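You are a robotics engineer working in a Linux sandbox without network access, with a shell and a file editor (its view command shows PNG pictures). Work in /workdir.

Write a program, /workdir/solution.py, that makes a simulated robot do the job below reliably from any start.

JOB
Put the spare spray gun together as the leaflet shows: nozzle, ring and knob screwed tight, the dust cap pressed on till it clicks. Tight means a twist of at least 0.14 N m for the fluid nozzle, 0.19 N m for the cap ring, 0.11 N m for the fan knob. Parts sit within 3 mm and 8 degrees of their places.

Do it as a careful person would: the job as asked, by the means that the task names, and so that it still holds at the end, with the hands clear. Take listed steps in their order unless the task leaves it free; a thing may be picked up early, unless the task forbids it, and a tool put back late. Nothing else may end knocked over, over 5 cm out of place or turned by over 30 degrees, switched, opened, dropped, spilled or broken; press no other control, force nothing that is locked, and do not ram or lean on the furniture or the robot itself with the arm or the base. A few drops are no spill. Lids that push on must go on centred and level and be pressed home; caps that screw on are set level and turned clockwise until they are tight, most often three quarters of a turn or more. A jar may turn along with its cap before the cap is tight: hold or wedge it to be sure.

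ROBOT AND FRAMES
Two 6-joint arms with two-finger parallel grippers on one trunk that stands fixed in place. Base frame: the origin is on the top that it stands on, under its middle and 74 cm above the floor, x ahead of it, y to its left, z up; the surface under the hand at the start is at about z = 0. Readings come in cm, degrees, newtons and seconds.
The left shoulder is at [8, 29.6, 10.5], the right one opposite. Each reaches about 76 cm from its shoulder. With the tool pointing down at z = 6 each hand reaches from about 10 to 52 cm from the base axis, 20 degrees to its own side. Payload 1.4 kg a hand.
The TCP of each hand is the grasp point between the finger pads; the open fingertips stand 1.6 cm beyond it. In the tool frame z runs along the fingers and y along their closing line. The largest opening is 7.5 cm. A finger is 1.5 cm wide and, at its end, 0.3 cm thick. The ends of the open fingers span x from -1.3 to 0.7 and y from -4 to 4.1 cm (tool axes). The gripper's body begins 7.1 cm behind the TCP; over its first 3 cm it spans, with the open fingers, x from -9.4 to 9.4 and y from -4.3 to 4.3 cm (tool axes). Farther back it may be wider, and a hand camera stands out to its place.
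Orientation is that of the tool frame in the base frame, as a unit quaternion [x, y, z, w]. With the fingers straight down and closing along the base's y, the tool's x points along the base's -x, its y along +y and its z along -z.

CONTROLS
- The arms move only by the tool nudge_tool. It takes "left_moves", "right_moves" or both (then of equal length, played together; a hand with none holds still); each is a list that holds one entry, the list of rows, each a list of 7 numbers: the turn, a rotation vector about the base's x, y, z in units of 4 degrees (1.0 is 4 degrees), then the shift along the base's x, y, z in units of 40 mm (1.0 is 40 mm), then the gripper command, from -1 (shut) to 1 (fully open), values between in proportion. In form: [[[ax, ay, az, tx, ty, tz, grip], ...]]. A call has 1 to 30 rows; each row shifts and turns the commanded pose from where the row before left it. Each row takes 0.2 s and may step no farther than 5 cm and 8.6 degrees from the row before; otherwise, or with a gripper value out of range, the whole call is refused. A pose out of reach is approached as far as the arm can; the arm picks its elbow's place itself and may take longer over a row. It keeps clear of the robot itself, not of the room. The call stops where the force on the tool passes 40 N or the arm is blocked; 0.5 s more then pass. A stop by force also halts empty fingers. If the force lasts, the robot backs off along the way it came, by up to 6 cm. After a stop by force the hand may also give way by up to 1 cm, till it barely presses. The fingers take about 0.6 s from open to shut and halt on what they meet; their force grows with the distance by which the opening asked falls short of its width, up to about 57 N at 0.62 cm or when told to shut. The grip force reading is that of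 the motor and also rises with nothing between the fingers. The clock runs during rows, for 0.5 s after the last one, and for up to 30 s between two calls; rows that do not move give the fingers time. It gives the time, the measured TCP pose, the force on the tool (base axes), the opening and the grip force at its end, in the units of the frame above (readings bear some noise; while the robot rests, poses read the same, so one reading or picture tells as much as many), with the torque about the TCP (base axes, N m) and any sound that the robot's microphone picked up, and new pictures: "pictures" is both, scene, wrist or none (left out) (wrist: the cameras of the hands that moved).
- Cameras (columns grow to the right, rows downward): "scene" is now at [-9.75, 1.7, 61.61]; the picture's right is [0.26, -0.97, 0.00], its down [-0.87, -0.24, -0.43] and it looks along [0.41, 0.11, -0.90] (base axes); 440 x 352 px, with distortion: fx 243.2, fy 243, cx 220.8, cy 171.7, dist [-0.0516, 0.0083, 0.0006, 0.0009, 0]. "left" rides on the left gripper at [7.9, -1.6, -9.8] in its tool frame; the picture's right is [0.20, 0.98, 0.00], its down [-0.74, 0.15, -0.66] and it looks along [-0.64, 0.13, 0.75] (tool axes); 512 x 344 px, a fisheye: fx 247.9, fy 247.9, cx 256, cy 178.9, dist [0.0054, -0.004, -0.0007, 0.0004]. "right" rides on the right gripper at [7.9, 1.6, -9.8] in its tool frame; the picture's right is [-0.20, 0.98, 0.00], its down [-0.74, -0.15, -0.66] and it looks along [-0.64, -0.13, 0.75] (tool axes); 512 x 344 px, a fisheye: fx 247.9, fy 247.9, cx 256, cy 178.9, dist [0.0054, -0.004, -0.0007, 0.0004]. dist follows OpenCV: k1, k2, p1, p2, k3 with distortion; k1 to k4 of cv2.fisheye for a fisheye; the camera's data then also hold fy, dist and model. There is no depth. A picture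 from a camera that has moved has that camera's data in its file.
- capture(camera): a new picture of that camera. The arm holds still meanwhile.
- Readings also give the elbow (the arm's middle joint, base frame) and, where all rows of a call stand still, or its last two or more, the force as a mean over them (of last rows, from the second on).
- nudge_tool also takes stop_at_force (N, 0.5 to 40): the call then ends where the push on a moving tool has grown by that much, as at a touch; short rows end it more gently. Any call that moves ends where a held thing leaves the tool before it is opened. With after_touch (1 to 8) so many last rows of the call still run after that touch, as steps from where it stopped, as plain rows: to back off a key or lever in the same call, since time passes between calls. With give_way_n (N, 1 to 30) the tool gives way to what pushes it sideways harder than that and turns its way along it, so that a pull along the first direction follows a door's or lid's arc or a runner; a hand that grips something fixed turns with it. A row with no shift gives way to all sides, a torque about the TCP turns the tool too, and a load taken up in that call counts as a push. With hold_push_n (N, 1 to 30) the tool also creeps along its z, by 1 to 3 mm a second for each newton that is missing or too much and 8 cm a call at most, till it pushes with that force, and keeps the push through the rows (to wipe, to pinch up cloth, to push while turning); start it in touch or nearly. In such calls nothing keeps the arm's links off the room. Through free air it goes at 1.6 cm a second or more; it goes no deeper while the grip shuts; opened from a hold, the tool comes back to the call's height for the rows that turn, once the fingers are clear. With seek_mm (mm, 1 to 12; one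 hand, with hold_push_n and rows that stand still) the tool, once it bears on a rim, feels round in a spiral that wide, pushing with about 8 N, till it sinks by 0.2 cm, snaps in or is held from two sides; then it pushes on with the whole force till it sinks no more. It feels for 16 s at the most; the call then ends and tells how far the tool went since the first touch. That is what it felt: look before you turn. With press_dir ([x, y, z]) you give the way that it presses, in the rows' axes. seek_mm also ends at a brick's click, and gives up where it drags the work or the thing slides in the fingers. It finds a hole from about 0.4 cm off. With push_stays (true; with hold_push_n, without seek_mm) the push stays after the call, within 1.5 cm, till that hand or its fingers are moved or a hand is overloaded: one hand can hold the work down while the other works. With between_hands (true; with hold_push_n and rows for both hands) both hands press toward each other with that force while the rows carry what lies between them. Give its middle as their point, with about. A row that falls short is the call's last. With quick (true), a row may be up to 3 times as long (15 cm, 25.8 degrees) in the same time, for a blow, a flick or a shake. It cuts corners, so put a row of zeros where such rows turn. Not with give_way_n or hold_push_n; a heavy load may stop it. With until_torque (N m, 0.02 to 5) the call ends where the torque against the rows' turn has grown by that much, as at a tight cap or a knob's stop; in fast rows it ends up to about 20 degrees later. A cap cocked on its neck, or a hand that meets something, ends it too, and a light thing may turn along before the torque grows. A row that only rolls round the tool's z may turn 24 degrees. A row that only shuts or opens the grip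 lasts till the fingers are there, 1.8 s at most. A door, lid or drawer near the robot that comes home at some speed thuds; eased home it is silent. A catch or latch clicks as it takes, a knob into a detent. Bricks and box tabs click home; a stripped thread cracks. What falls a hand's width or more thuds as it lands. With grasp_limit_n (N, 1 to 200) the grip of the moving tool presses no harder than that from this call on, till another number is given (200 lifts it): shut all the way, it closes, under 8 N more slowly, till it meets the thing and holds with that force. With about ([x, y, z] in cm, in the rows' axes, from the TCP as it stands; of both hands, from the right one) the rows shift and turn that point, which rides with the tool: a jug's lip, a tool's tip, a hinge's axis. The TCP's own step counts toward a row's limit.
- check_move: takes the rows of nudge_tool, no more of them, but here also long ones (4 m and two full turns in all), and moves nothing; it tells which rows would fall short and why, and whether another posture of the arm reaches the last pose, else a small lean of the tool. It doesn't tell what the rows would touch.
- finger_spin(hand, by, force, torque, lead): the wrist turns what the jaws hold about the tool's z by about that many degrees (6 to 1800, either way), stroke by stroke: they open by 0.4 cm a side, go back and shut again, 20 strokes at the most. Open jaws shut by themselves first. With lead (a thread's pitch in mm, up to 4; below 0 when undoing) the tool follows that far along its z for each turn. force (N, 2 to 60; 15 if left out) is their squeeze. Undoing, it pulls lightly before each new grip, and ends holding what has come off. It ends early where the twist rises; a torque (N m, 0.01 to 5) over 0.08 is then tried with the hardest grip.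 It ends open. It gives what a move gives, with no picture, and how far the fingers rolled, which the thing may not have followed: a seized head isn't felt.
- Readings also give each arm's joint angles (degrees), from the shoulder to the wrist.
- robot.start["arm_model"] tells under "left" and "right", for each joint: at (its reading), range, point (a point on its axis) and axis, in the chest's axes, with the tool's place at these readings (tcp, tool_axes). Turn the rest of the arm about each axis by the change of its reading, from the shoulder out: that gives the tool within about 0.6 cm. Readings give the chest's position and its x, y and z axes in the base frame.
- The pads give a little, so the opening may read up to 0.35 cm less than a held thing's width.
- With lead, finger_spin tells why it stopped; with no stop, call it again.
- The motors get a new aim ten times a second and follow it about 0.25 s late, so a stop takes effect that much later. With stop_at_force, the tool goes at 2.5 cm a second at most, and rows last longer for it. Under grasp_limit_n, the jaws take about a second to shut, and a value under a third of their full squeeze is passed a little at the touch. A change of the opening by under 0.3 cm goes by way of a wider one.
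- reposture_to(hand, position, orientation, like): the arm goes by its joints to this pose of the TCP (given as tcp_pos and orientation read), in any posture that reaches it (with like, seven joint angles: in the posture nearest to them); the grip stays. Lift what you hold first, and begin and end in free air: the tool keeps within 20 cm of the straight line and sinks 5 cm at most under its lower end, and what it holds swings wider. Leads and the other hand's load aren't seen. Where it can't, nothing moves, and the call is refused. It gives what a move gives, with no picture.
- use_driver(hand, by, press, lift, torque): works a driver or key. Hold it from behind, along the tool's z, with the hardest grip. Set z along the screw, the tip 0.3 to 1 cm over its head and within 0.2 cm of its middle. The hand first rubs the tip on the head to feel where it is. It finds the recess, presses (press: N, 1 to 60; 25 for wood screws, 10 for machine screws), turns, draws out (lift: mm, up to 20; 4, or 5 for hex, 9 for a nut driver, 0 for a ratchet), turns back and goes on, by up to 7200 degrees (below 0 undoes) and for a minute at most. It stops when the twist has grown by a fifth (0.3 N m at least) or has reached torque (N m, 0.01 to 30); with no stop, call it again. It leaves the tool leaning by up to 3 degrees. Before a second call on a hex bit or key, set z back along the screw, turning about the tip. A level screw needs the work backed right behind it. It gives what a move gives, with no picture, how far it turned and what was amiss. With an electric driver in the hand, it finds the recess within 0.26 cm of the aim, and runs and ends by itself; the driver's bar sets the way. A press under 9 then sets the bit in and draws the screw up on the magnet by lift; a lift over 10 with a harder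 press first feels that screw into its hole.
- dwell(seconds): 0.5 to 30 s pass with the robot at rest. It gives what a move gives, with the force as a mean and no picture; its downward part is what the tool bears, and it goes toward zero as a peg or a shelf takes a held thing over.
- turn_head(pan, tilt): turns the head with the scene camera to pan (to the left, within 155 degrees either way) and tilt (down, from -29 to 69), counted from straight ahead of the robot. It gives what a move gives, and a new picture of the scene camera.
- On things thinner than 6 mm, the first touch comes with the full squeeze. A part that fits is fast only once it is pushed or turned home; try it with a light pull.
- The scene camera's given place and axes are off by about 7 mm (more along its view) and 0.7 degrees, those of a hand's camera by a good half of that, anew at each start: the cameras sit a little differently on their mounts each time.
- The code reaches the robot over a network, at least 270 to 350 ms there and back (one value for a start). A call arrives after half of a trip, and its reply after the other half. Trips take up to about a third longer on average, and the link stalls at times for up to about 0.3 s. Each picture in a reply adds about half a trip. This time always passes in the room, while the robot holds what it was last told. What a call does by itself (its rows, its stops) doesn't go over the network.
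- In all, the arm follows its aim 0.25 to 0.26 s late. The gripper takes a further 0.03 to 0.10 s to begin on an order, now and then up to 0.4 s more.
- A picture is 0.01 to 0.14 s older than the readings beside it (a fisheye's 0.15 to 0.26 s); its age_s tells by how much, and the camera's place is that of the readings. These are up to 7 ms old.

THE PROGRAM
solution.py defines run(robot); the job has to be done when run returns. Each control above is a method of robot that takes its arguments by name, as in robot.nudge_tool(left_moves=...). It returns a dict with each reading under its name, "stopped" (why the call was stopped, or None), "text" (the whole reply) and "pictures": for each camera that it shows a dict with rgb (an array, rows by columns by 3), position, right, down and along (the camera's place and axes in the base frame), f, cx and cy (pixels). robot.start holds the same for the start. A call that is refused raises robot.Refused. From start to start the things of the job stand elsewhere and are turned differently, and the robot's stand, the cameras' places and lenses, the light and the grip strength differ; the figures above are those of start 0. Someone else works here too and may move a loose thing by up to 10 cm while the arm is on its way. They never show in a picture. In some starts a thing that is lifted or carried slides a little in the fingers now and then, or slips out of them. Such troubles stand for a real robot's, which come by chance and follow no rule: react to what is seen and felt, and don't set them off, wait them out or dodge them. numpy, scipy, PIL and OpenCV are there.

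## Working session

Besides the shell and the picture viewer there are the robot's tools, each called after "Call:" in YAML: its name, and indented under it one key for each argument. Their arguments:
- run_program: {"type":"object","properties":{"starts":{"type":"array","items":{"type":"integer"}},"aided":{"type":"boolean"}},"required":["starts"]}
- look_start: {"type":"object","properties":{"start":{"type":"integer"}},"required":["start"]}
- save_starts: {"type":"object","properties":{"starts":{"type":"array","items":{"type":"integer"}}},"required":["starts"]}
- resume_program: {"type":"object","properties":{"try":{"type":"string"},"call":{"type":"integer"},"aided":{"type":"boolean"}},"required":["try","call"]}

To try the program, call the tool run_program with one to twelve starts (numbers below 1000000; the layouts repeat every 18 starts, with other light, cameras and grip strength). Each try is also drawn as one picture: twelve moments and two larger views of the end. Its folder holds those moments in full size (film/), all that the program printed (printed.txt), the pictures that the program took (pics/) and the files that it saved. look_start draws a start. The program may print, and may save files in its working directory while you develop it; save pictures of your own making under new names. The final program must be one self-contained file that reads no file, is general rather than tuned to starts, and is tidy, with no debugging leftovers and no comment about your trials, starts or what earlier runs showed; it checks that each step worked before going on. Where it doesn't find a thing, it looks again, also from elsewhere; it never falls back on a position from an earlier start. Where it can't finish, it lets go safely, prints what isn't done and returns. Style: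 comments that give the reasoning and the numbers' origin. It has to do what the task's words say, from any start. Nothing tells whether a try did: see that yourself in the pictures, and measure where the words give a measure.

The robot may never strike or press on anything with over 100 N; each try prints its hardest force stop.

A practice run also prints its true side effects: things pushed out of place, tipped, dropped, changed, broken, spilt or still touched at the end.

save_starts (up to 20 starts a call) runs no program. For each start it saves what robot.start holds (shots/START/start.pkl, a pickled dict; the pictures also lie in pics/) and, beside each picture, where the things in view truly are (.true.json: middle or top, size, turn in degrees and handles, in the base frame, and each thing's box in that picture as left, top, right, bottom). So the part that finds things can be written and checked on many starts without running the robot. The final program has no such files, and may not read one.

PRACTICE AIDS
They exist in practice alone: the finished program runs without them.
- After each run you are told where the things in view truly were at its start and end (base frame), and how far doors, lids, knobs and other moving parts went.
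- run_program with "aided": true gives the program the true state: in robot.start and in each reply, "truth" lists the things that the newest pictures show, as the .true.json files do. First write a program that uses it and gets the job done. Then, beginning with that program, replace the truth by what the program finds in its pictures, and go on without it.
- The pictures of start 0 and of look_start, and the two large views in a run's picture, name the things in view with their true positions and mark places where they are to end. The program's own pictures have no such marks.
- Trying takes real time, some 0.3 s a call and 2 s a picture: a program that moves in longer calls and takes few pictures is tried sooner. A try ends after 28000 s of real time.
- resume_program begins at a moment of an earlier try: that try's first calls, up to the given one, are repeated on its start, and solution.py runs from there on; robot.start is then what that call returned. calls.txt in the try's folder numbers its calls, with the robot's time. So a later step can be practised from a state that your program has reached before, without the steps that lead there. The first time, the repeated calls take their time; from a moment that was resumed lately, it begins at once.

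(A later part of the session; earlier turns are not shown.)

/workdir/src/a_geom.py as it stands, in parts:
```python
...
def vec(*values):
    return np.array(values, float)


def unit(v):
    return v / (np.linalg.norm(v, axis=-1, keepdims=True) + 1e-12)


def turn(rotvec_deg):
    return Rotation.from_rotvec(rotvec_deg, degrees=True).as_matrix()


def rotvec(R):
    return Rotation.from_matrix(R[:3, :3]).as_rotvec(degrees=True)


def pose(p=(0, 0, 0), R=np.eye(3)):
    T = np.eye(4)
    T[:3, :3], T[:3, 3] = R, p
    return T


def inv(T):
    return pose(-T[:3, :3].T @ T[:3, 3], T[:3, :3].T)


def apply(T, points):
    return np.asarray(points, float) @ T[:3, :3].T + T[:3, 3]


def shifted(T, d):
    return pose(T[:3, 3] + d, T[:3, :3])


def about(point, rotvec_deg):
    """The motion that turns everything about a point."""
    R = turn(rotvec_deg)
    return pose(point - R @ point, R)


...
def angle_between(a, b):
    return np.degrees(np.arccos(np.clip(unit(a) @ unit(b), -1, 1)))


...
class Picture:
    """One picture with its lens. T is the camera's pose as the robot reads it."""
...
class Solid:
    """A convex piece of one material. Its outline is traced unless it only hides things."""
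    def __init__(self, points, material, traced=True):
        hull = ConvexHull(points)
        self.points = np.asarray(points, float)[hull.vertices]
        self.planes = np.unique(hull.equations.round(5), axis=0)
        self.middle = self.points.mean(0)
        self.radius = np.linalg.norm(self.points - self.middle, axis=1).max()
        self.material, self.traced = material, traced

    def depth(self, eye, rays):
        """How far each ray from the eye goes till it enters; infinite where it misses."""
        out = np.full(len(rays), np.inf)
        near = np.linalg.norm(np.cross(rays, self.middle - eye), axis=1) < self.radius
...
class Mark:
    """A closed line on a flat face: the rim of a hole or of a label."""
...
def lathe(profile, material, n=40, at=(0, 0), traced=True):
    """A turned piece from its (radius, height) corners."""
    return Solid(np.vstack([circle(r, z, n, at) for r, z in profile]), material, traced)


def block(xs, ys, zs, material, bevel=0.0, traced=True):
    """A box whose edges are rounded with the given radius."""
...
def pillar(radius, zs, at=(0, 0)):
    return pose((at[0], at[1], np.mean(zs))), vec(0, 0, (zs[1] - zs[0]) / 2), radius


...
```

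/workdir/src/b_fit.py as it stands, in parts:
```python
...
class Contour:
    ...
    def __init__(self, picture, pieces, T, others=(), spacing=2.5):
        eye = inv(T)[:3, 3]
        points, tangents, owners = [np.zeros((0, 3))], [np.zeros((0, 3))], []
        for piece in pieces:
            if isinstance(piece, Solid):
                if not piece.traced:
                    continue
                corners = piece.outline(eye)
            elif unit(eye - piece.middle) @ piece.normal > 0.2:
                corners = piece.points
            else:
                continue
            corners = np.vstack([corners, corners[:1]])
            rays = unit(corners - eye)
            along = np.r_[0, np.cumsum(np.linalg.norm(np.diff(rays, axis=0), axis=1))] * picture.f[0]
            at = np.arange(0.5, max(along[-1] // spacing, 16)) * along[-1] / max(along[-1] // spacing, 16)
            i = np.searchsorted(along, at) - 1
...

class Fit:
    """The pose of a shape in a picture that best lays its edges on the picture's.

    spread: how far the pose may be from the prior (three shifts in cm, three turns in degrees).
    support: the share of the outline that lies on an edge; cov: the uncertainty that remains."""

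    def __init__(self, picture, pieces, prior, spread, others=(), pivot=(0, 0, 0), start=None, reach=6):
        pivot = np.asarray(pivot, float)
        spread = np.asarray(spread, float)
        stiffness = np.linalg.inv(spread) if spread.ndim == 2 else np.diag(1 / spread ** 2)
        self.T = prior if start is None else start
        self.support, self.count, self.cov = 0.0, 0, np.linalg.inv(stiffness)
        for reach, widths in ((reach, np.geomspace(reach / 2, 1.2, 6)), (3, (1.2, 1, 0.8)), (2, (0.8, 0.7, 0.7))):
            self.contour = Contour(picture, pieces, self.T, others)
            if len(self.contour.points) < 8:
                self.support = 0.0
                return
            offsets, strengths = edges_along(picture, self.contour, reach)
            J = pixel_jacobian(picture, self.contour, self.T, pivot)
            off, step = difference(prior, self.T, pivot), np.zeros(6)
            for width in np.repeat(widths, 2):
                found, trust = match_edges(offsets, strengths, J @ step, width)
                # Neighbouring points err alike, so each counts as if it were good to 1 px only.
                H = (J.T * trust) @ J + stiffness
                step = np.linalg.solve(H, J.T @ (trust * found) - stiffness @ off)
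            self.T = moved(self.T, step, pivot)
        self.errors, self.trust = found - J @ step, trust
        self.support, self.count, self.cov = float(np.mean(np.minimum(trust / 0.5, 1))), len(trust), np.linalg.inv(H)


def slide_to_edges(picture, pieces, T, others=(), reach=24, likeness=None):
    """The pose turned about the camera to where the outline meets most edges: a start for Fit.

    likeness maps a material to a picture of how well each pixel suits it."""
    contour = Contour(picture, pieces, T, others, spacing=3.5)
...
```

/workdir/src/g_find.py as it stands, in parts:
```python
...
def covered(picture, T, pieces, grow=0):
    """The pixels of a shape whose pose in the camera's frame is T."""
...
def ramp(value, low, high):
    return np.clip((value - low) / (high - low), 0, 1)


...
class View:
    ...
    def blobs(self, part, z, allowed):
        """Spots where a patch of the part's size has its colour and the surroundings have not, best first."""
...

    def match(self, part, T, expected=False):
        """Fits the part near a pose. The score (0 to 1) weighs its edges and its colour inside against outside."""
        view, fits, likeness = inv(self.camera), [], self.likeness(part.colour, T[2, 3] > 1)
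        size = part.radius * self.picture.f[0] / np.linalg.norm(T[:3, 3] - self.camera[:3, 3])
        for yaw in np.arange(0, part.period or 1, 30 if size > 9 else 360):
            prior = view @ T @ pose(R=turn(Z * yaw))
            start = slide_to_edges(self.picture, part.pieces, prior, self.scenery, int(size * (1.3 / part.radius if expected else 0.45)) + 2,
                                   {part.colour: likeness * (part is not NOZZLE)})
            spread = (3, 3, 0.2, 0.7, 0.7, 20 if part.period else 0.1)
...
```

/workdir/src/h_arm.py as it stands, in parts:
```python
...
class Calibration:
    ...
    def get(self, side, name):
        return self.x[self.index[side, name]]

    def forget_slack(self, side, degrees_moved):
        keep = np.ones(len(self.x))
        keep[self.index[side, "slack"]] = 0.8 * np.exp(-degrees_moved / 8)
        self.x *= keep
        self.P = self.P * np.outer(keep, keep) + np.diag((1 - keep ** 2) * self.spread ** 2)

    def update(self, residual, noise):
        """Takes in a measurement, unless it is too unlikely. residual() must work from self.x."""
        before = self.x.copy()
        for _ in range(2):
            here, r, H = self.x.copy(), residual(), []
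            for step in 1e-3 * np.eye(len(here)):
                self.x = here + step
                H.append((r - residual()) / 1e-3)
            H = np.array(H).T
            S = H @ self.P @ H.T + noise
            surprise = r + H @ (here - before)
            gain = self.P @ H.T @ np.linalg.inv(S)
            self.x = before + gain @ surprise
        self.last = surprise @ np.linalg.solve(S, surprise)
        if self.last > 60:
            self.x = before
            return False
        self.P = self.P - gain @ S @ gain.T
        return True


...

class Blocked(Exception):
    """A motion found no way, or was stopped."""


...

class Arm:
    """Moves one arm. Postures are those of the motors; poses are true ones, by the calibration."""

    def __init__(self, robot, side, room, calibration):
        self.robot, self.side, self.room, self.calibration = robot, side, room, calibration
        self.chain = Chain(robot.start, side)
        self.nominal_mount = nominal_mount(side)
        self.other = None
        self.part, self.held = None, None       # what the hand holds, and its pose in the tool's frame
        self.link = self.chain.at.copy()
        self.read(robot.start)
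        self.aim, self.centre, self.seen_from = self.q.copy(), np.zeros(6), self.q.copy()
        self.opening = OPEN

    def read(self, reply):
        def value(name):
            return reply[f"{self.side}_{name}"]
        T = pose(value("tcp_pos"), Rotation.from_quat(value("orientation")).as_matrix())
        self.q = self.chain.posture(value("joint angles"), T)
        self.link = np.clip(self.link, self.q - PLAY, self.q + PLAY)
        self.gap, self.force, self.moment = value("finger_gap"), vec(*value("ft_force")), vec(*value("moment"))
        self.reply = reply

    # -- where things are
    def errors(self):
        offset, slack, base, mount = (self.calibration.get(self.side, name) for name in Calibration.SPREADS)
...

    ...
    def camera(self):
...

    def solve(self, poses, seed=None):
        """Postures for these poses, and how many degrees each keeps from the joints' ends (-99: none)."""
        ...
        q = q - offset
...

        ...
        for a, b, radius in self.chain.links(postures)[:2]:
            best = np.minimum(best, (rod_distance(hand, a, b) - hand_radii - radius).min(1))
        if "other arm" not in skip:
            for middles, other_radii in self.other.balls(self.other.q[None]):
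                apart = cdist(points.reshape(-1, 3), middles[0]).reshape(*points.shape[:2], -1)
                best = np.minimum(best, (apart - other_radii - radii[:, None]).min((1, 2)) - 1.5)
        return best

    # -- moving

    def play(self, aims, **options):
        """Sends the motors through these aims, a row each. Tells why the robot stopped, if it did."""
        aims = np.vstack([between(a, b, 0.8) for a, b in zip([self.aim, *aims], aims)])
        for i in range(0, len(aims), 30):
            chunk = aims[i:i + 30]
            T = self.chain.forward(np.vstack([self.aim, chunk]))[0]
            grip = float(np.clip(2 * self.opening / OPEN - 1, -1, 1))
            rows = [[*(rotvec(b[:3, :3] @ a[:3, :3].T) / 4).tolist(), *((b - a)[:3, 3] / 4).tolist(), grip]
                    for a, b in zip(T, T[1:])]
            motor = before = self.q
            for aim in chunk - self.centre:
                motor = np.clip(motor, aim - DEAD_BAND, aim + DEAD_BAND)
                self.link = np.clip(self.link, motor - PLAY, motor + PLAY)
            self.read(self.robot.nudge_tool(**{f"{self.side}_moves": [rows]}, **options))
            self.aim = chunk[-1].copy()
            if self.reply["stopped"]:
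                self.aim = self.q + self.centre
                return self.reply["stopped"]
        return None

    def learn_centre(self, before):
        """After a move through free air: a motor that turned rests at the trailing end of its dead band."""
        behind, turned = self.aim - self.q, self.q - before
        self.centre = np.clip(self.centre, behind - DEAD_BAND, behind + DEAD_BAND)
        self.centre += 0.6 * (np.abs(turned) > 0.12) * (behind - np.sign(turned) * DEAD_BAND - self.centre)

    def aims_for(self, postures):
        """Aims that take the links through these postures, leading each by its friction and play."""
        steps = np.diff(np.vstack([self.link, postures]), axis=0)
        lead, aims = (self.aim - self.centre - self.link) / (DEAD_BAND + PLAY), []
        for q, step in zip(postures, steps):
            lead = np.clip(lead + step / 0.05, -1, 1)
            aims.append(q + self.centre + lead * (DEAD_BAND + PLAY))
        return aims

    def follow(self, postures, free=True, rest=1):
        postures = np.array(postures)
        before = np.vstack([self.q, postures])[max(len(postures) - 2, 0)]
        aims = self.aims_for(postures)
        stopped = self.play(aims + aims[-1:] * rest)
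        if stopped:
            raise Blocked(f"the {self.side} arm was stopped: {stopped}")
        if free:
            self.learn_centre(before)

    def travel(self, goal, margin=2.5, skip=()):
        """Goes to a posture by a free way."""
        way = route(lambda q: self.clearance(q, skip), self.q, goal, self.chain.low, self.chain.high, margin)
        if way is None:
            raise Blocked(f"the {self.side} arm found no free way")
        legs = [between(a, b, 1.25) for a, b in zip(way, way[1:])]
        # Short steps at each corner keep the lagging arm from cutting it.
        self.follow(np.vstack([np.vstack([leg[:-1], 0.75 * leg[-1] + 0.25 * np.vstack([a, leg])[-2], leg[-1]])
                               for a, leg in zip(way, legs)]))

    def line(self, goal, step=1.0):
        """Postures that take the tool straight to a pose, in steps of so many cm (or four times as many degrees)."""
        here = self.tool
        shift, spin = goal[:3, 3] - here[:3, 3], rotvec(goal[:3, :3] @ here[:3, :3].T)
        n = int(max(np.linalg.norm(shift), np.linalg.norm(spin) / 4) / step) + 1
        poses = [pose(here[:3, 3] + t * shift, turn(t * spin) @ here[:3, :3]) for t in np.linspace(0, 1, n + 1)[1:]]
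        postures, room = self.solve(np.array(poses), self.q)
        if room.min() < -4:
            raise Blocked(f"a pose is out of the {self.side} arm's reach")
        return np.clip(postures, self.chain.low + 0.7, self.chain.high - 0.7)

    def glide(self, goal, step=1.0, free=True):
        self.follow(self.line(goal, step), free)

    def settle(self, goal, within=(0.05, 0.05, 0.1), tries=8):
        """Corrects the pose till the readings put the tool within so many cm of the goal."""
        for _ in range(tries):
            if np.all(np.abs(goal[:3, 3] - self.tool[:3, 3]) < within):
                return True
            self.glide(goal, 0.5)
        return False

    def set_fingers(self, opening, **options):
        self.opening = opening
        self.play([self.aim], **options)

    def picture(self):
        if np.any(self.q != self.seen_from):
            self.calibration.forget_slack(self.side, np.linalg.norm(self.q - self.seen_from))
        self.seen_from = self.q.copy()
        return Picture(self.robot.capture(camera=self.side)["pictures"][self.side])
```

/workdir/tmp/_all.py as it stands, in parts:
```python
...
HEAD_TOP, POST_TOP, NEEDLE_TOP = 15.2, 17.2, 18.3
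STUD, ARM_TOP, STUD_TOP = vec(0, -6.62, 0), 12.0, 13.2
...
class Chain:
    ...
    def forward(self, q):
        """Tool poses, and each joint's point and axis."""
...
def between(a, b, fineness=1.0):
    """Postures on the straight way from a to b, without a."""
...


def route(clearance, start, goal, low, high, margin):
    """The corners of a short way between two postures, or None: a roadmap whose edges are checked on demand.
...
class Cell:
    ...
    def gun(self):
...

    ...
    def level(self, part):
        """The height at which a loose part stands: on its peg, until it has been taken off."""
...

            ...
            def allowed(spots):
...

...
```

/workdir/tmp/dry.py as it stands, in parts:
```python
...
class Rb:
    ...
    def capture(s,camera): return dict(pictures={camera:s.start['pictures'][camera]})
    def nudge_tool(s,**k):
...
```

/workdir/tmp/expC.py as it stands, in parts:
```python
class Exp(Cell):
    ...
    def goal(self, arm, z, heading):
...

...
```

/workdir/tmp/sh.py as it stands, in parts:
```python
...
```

```bash
cd /workdir; cp -r src tmp/src_v1; cat > src/d_parts.py <<'E'


# ---------------------------------------------------------------- the parts

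class Part:
    """A part to fit. Its frame has z up its axis from the middle of its underside.

    Gripping. width: what the fingers close on; squeeze (N); tip: how far over the underside the fingertips
    end; waist: the height of the middle of the band that can be gripped.
    Heights of its underside on the gun. clear: above all that it has to pass; mouth: where the fit gets narrow;
    rest: where lowering it ends; seat: where it has to end; axis: where on the gun it goes.
    period: the turn after which it looks the same; turns and tight (N m): its thread; peg: its height in store."""

    def __init__(self, name, colour, pieces, width, squeeze, tip, waist, clear, mouth, rest, seat,
                 axis=np.zeros(3), period=0, turns=0, tight=0.0, peg=0.0):
        self.name, self.colour, self.pieces = name, colour, pieces
        self.width, self.squeeze, self.tip, self.waist = width, squeeze, tip, waist
        self.clear, self.mouth, self.rest, self.seat, self.axis = clear, mouth, rest, seat, axis
        self.period, self.turns, self.tight, self.peg = period, turns, tight, peg
        self.points = np.vstack([piece.points for piece in pieces])
        self.radius, self.height = np.hypot(*self.points[:, :2].T).max(), self.points[:, 2].max()
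        self.middle = Z * self.height / 2
        self.room = [pillar(self.radius, (0, self.height))]

    def lowest(self, T):
        return apply(T, self.points)[:, 2].min()

    def resting(self, R, spot):
        """The pose in which it is turned by R, has its middle over the spot, and touches the spot's level."""
        T = pose(-R @ self.middle, R)
        return shifted(T, spot - Z * self.lowest(T))

    def falls(self):
        """The leans (degrees) in which it can come to lie after a fall. The air cap's flange props it up."""
        return {BAFFLE: [0], SEAL: [0], NOZZLE: [0, 90], AIR_CAP: [0, 98]}.get(self, [0, 90, 180])


def lean_of(T):
    return angle_between(T[:3, 2], Z)


def drum(radius, low, high, material, chamfer=0.04):
    return lathe([(radius - 0.03, low), (radius, low + 0.03), (radius, high - chamfer), (radius - chamfer, high)],
                 material)


def hole(radius, z):
    """A hole in the top, or at z = 0 in the underside."""
    return Mark(circle(radius, z, 20), Z if z else -Z, "hole")


def hexagon(flats, low, high, material):
    """Two of its flats face along x."""
    return Solid(np.vstack([circle(flats / np.sqrt(3), z, 6) for z in (low, high)]) @ turn(Z * 30), material)


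# The shapes are fitted to close pictures, and the heights on the gun follow from them. The seal's rest is
# where the fingertips, which reach under it, meet the baffle; it drops the last bit.
BAFFLE = Part("air baffle", "blue", [drum(1.75, 0, 0.8, "blue"), hole(0.52, 0.8)],
              width=3.5, squeeze=20, tip=-0.1, waist=0.4,
              clear=NEEDLE_TOP, mouth=POST_TOP, rest=HEAD_TOP, seat=HEAD_TOP, peg=1.8)
SEAL = Part("nozzle seal", "white", [drum(1.0, 0, 0.4, "white"), hole(0.53, 0.4)],
            width=2.0, squeeze=12, tip=-0.25, waist=0.2,
            clear=NEEDLE_TOP, mouth=POST_TOP, rest=16.3, seat=16.0, peg=1.8)
NOZZLE = Part("fluid nozzle", "grey",
              [hexagon(1.9, 0, 1.02, "grey"), lathe([(0.93, 1.02), (0.31, 2.2)], "grey", 20),
               Mark(circle(0.93, 1.02, 20), Z, "seam"), hole(0.17, 2.2), hole(0.55, 0)],
              width=1.9, squeeze=30, tip=0.25, waist=0.55,
              clear=NEEDLE_TOP, mouth=POST_TOP, rest=16.7, seat=16.4, period=60, turns=3, tight=0.14)
AIR_CAP = Part("air cap", "red",
               [drum(1.8, 0, 0.48, "red"), drum(1.51, 0.48, 2.55, "red", 0.1), hole(0.5, 2.55), hole(1.2, 0),
                *(block((x - 0.24, x + 0.24), (-0.36, 0.36), (2.5, 3.6), "red", 0.05) for x in (-1.1, 1.1))],
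               width=3.0, squeeze=35, tip=1.0, waist=1.7,
               clear=18.6, mouth=17.4, rest=16.0, seat=16.0, period=180)
RING = Part("cap ring", "black",
            [lathe([(2.3, 0), (2.4, 0.1), (2.4, 2.6), (2.22, 2.82)], "black"), hole(1.58, 2.82), hole(1.98, 0)],
            width=4.8, squeeze=30, tip=0.8, waist=1.4,
            clear=19.6, mouth=17.3, rest=14.5, seat=14.03, turns=3, tight=0.19)
DUST_CAP = Part("dust cap", "yellow", [drum(1.85, 0, 3.45, "yellow", 0.17), hole(1.55, 0)],
                width=3.7, squeeze=45, tip=1.3, waist=1.7,
                clear=19.6, mouth=19.6, rest=17.08, seat=16.85)
KNOB = Part("fan knob", "gold",
            [drum(0.73, 0, 0.8, "gold"), lathe([(1.1, 0.78), (1.2, 0.88), (1.2, 1.9), (0.9, 2.2)], "gold"), hole(0.36, 0)],
            width=2.4, squeeze=30, tip=0.7, waist=1.4,
            clear=STUD_TOP, mouth=STUD_TOP, rest=12.6, seat=ARM_TOP, axis=STUD, turns=6, tight=0.11)
PARTS = [BAFFLE, SEAL, NOZZLE, AIR_CAP, RING, DUST_CAP, KNOB]      # the leaflet's order
E
python - <<'E'
p='src/h_arm.py'; s=open(p).read()
a=s.index('class Blocked(Exception)'); b=s.index('class Arm:')
s=s[:a]+'''class Setback(Exception):
    """A step did not work out, and things have to be looked at again."""


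OPEN = 7.5
# Friction lets each motor rest this far (degrees) behind its aim; from back-and-forth steps.
DEAD_BAND = vec(0.22, 0.42, 0.5, 0.35, 0.3, 0.33)
# The base joint bears no weight, so its link floats in the gear's play.
PLAY = vec(0.13, 0, 0, 0, 0, 0)
# N m for a degree between aim and joint; from the force readings while pressing.
STIFFNESS = np.radians(vec(80, 80, 80, 40, 10, 10))


'''+s[b:]
s=s.replace('''        self.last = surprise @ np.linalg.solve(S, surprise)
        if self.last > 60:''','''        if surprise @ np.linalg.solve(S, surprise) > 60:''')
s=s.replace('''        self.opening = OPEN

    def read''','''        self.opening = self.sent_opening = OPEN
        self.calibrated = False

    def read''')
s=s.replace('''        self.reply = reply
''','''        self.heard = reply.get("heard")
''')
a=s.index('    # -- moving')
s=s[:a]+'''    # -- moving

    def play(self, aims, **options):
        """Sends the motors through these aims, a row each, after the fingers have gone to their opening.

        Tells why the robot stopped, if it did."""
        aims = [*aims] if self.opening == self.sent_opening else [self.aim, *aims]
        aims = np.vstack([between(a, b, 0.8) for a, b in zip([self.aim, *aims], aims)])
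        self.sent_opening = self.opening
        grip = float(np.clip(2 * self.opening / OPEN - 1, -1, 1))
        for i in range(0, len(aims), 30):
            chunk = aims[i:i + 30]
            T = self.chain.forward(np.vstack([self.aim, chunk]))[0]
            rows = [[*(rotvec(b[:3, :3] @ a[:3, :3].T) / 4).tolist(), *((b - a)[:3, 3] / 4).tolist(), grip]
                    for a, b in zip(T, T[1:])]
            motor = self.q
            for aim in chunk - self.centre:
                motor = np.clip(motor, aim - DEAD_BAND, aim + DEAD_BAND)
                self.link = np.clip(self.link, motor - PLAY, motor + PLAY)
            reply = self.robot.nudge_tool(**{f"{self.side}_moves": [rows]}, **options)
            self.read(reply)
            self.aim = self.q + self.centre if reply["stopped"] else chunk[-1].copy()
            if reply["stopped"]:
                return reply["stopped"]
        return None

    def learn_centre(self, before, gain):
        """After a move through free air: a motor that turned rests at the trailing end of its dead band."""
        behind, turned = self.aim - self.q, self.q - before
        self.centre = np.clip(self.centre, behind - DEAD_BAND, behind + DEAD_BAND)
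        self.centre += gain * (np.abs(turned) > 0.12) * (behind - np.sign(turned) * DEAD_BAND - self.centre)

    @property
    def lead(self):
        """Where each aim stands in its dead band, from -1 to 1."""
        return (self.aim - self.centre - self.link) / (DEAD_BAND + PLAY)

    def aims_for(self, postures):
        """Aims that take the links through these postures, leading each by its friction and play."""
        lead, aims = self.lead, []
        for q, step in zip(postures, np.diff(np.vstack([self.link, postures]), axis=0)):
            lead = np.clip(lead + step / 0.05, -1, 1)
            aims.append(q + self.centre + lead * (DEAD_BAND + PLAY))
        return aims + aims[-1:]

    def follow(self, postures, free=True):
        """Goes through these postures; free says that nothing touches the hand at their end."""
        before = np.vstack([self.q, postures])[max(len(postures) - 2, 0)]
        stopped = self.play(self.aims_for(postures))
        if stopped:
            raise Setback(f"the {self.side} arm {stopped}")
        if free:
            self.learn_centre(before, 0.6 if len(postures) > 1 else 0.9)

    def travel(self, goal, margin=2.5):
        """Goes to a posture by a free way."""
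        way = route(self.clearance, self.q, goal, self.chain.low, self.chain.high, margin)
        if way is None:
            raise Setback(f"the {self.side} arm found no free way")
        legs = [between(a, b, 1.25) for a, b in zip(way, way[1:])]
        # Short steps at each corner keep the lagging arm from cutting it.
        self.follow(np.vstack([np.vstack([leg[:-1], 0.75 * leg[-1] + 0.25 * np.vstack([a, leg])[-2], leg[-1]])
                               for a, leg in zip(way, legs)]))

    def postures(self, poses):
        """Postures near the present one for these poses. A joint may fall a few degrees short of them."""
        postures, room = self.solve(np.array(poses), self.q)
        if room.min() < -4:
            raise Setback(f"a pose is out of the {self.side} arm's reach")
        return np.clip(postures, self.chain.low + 0.7, self.chain.high - 0.7)

    def go(self, goal, margin=2.0):
        self.travel(np.clip(self.solve(goal)[0][0], self.chain.low + 0.7, self.chain.high - 0.7), margin)

    def glide(self, goal, step=1.0, free=True):
        """Takes the tool straight to a pose, in rows of so many cm (or four times as many degrees)."""
        here = self.tool
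        shift, spin = goal[:3, 3] - here[:3, 3], rotvec(goal[:3, :3] @ here[:3, :3].T)
        n = int(max(np.linalg.norm(shift), np.linalg.norm(spin) / 4) / step) + 1
        self.follow(self.postures([pose(here[:3, 3] + t * shift, turn(t * spin) @ here[:3, :3])
                                   for t in np.linspace(0, 1, n + 1)[1:]]), free)

    @property
    def point(self):
        """What has to be placed exactly, in the tool's frame: the load's underside, or the fingertips."""
        return self.held[:3, 3] if self.part else Z * 1.3

    def jacobian(self):
        """That point's shift (cm) and the tool's turn (degrees) for a degree of each joint."""
        (T,), (J,) = self.chain.jacobian(self.link + self.errors()[0])
        return np.vstack([J[:3] + np.radians(np.cross(J[3:].T, T[:3, :3] @ self.point)).T, J[3:]])

    def settle(self, goal, within=(0.06, 0.06, 0.12), tries=5):
        """Corrects the pose till the readings put the point within so many cm of its goal.

        A joint that goes on the way it went lands within about 0.05 degrees, one that turns back within 0.18.
        So each step moves those joints only that promise the least error."""
        weight = vec(*(0.06 / np.asarray(within)), 0.05, 0.05, 0.04)
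        for _ in range(tries):
            error = np.r_[apply(goal, self.point) - apply(self.tool, self.point), rotvec(goal @ inv(self.tool))]
            if np.all(np.abs(error) < (*within, 2, 2, 2)):
                return
            J, best = self.jacobian() * weight[:, None], (np.inf, None)
            for chosen in np.ndindex((2,) * 6):
                step = np.linalg.pinv(J * chosen) @ (error * weight) * chosen
                doubt = np.where(step * self.lead > 0.5 * np.abs(step), 0.05, 0.18) * chosen
                cost = ((J @ step - error * weight) ** 2).sum() + ((J * doubt) ** 2).sum()
                best = min(best, (cost, step), key=lambda option: option[0])
            if not best[1].any():
                return
            step = best[1] + 0.05 * np.sign(best[1]) * (np.abs(best[1]) < 0.05)
            self.follow([np.clip(self.link + step, self.chain.low + 0.7, self.chain.high - 0.7)])

    def give(self, force):
        """How far (degrees) the aims have to lie beyond the joints for the point to push with this force (N)."""
        return np.degrees(self.jacobian()[:3].T @ force) / 100 / STIFFNESS

    def set_fingers(self, opening, **options):
        self.opening = opening
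        self.play([self.aim], **options)

    def picture(self):
        if np.any(self.q != self.seen_from):
            self.calibration.forget_slack(self.side, np.linalg.norm(self.q - self.seen_from))
        self.seen_from = self.q.copy()
        return Picture(self.robot.capture(camera=self.side)["pictures"][self.side])
'''
open(p,'w').write(s)

p='src/g_find.py'; s=open(p).read()
a=s.index('    def match(self, part, T, expected=False):')
s=s[:a]+'''    def match(self, part, T, spins=(0,), doubt=0.45):
        """Fits the part near a pose, from starts that are spun about the vertical. Gives a score (0 to 1) and the pose.

        doubt: how far off (in the part's radii) it may be. The score weighs its edges, and its colour inside
        against outside."""
        view, fits, raised = inv(self.camera), [], part.lowest(T) > 1.4
        likeness, middle, lying = self.likeness(part.colour, raised), apply(T, part.middle), abs(T[2, 2]) < 0.5
        size = part.radius * self.picture.f[0] / np.linalg.norm(middle - self.camera[:3, 3])
        for spin in spins if size > 9 or lying else spins[:1]:
            spun = about(middle, Z * spin) @ T
            start = slide_to_edges(self.picture, part.pieces, view @ spun, self.scenery, int(size * doubt) + 2,
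                                   {part.colour: likeness * (part is not NOZZLE)})
            spread = turned_spread(spun[:3, :3].T, (3, 3, 0.2, 0.7, 0.7, 20 if part.period or lying else 0.1))
            spread[5, 5] += 30 ** 2 * (lying and part is AIR_CAP)
            fits.append(Fit(self.picture, part.pieces, view @ spun, spread, self.scenery, part.middle, start, reach=3))
        fit = max(fits, key=lambda fit: fit.evidence)
        solids = [piece for piece in part.pieces if isinstance(piece, Solid)]
        away = cv2.distanceTransform((~covered(self.picture, fit.T, solids)).astype(np.uint8), cv2.DIST_L2, 3)
        inside, rim = self.shown & (away == 0), self.shown & (away > 1.5) & (away < 0.3 * size + 3.5)
        holes = [piece for piece in part.pieces if piece.material == "hole" and piece.faces(inv(fit.T)[:3, 3])]
        body = inside & ~covered(self.picture, fit.T, holes)
        if min(body.sum(), rim.sum()) < 5:
            return 0.0, None
        ground = (self.board if raised else np.maximum(self.bare, self.board * (part.lowest(T) > 0.4)))[rim].mean()
        score = (fit.support * ramp(inside.sum() / size ** 2 / (1 + part.height / part.radius), 0.12, 0.75)
                 * ramp(ground, 0.1, 0.5 if raised else 0.8))
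        if part is NOZZLE:
            # Its colour is nearly the table's, so it has to be the one crisp thing in smooth surroundings.
            expected = doubt > 0.5
            beyond = (away > 4) & (away < 0.4 * size + 7) & (self.shown | (not expected))
            around = np.percentile(np.r_[self.detail[beyond], 0], 50 if expected else 85)
            score *= ramp(around / np.percentile(self.detail[inside], 70), 0.7, 0.3)
            score *= ramp(inside.sum() / size ** 2, 1.5, 2.5) * ramp(self.saturation[inside].mean(), 0.07, 0.045)
            score *= ramp(np.median(self.contrast[inside]), 0.35, 0.5)
        else:
            score *= ramp(likeness[body].mean() - likeness[rim].mean(), 0, 0.35 if part is SEAL else 0.6)
        return score, self.camera @ fit.T

    def find(self, part, levels, allowed, leans=(0,)):
        """The best (score, pose) for the part resting at one of these levels and leans, on a spot that is allowed."""
        best = 0.0, None
        for z in levels:
            for spot, _ in zip(self.blobs(part, z, allowed), range(6 if len(leans) == 1 else 3)):
                for lean in leans if z < 1.4 else [0]:
                    spins = range(0, 360 if lean % 180 else part.period or 1, 30)
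                    found = self.match(part, part.resting(turn(Y * lean), spot), spins)
                    best = max(best, found, key=lambda found: found[0])
                if best[0] > 0.8:
                    return best
        return best
'''
open(p,'w').write(s)

p='src/b_fit.py'; s=open(p).read()
s=s.replace("elif unit(eye - piece.middle) @ piece.normal > 0.2:","elif piece.faces(eye):")
s=s.replace('''class Fit:
''','''def turned_spread(axes, spread):
    """The covariance of shifts and turns whose spreads are given along these axes (columns)."""
    both = np.kron(np.eye(2), axes)
    return both @ np.diag(np.square(spread)) @ both.T


class Fit:
''')
s=s.replace('''        self.support, self.count, self.cov = float(np.mean(np.minimum(trust / 0.5, 1))), len(trust), np.linalg.inv(H)
''','''        self.support, self.count, self.cov = float(np.mean(np.minimum(trust / 0.5, 1))), len(trust), np.linalg.inv(H)

    @property
    def evidence(self):
        """Points on an edge speak for a pose, and points off one twice as much against it."""
        return self.count * (self.support - 2 / 3)
''')
open(p,'w').write(s)
p='src/a_geom.py'; s=open(p).read()
s=s.replace('''        self.middle = self.points.mean(0)


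def circle''','''        self.middle = self.points.mean(0)

    def faces(self, eye):
        return unit(eye - self.middle) @ self.normal > 0.2


def circle''')
open(p,'w').write(s)
E
cat tmp/f3.py | head -40
```

```text
# gather views (picture, camera, cell state) once, for quick tests of the finder
from dims import *
from sh import shots,BY
def views():
    out=[]
    def alltruth(s):
        A={}
        for k in range(2):
            for cam in('left','right','scene'): A.update(truth(s%18+18*k,cam))
        return {k:np.array(t['centre']) for k,t in A.items()}
    import copy
    for s in (7,2,0,17,9,10):
        L=loadlog(f'007_start{s}'); rb=type('R',(),dict(start=L['start'])); c=Cell(rb); c.find_fixtures(Picture(L['start']['pictures']['scene'])); n={'left':0,'right':0}
        for name,kw,r in L['calls']:
            for a in c.arms: a.read(r)
            a=c.arms[r['side']=='right']
            if not r['pictures'] or 'friction' in r: continue
            rb.capture=lambda **k:r
            p=a.picture(); k=n[a.side]; n[a.side]+=1
            if k<3: c.sight_fingers(a,p)
            c.sight_gun(a,p,(36,16,10,6)[min(k,3)])
            if k>=2 and k%2==0: out.append(dict(tag=f'{s}h',start=s,pic=r['pictures'][a.side],side=a.side,x=c.calibration.x.copy(),q=[b.q for b in c.arms],gap=a.gap,leaflet=c.leaflet,truth=alltruth(s)))
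    for s in range(36):
        st=start(s); c=Cell(type('R',(),dict(start=st))); c.find_fixtures(Picture(st['pictures']['scene']))
        out.append(dict(tag=f'{s}s',start=s,pic=st['pictures']['scene'],side=None,x=c.calibration.x.copy(),q=[b.q for b in c.arms],gap=7.5,leaflet=c.leaflet,truth=alltruth(s)))
    return out
def make(d):
    c=Cell(type('R',(),dict(start=start(d['start'])))); c.calibration.x=d['x']; c.leaflet=d['leaflet']
    c.room.put("leaflet", LEAFLET_ROOM, c.leaflet); c.room.put("gun", GUN_ROOM, c.gun)
    for a,q in zip(c.arms,d['q']): a.q=a.link=q; a.gap=d['gap']
    a=d['side'] and c.arms[d['side']=='right']; p=Picture(d['pic'])
    return c,c.view(p,a)
if __name__=='__main__': pickle.dump(views(),open('/workdir/tmp/views.pkl','wb'))
```

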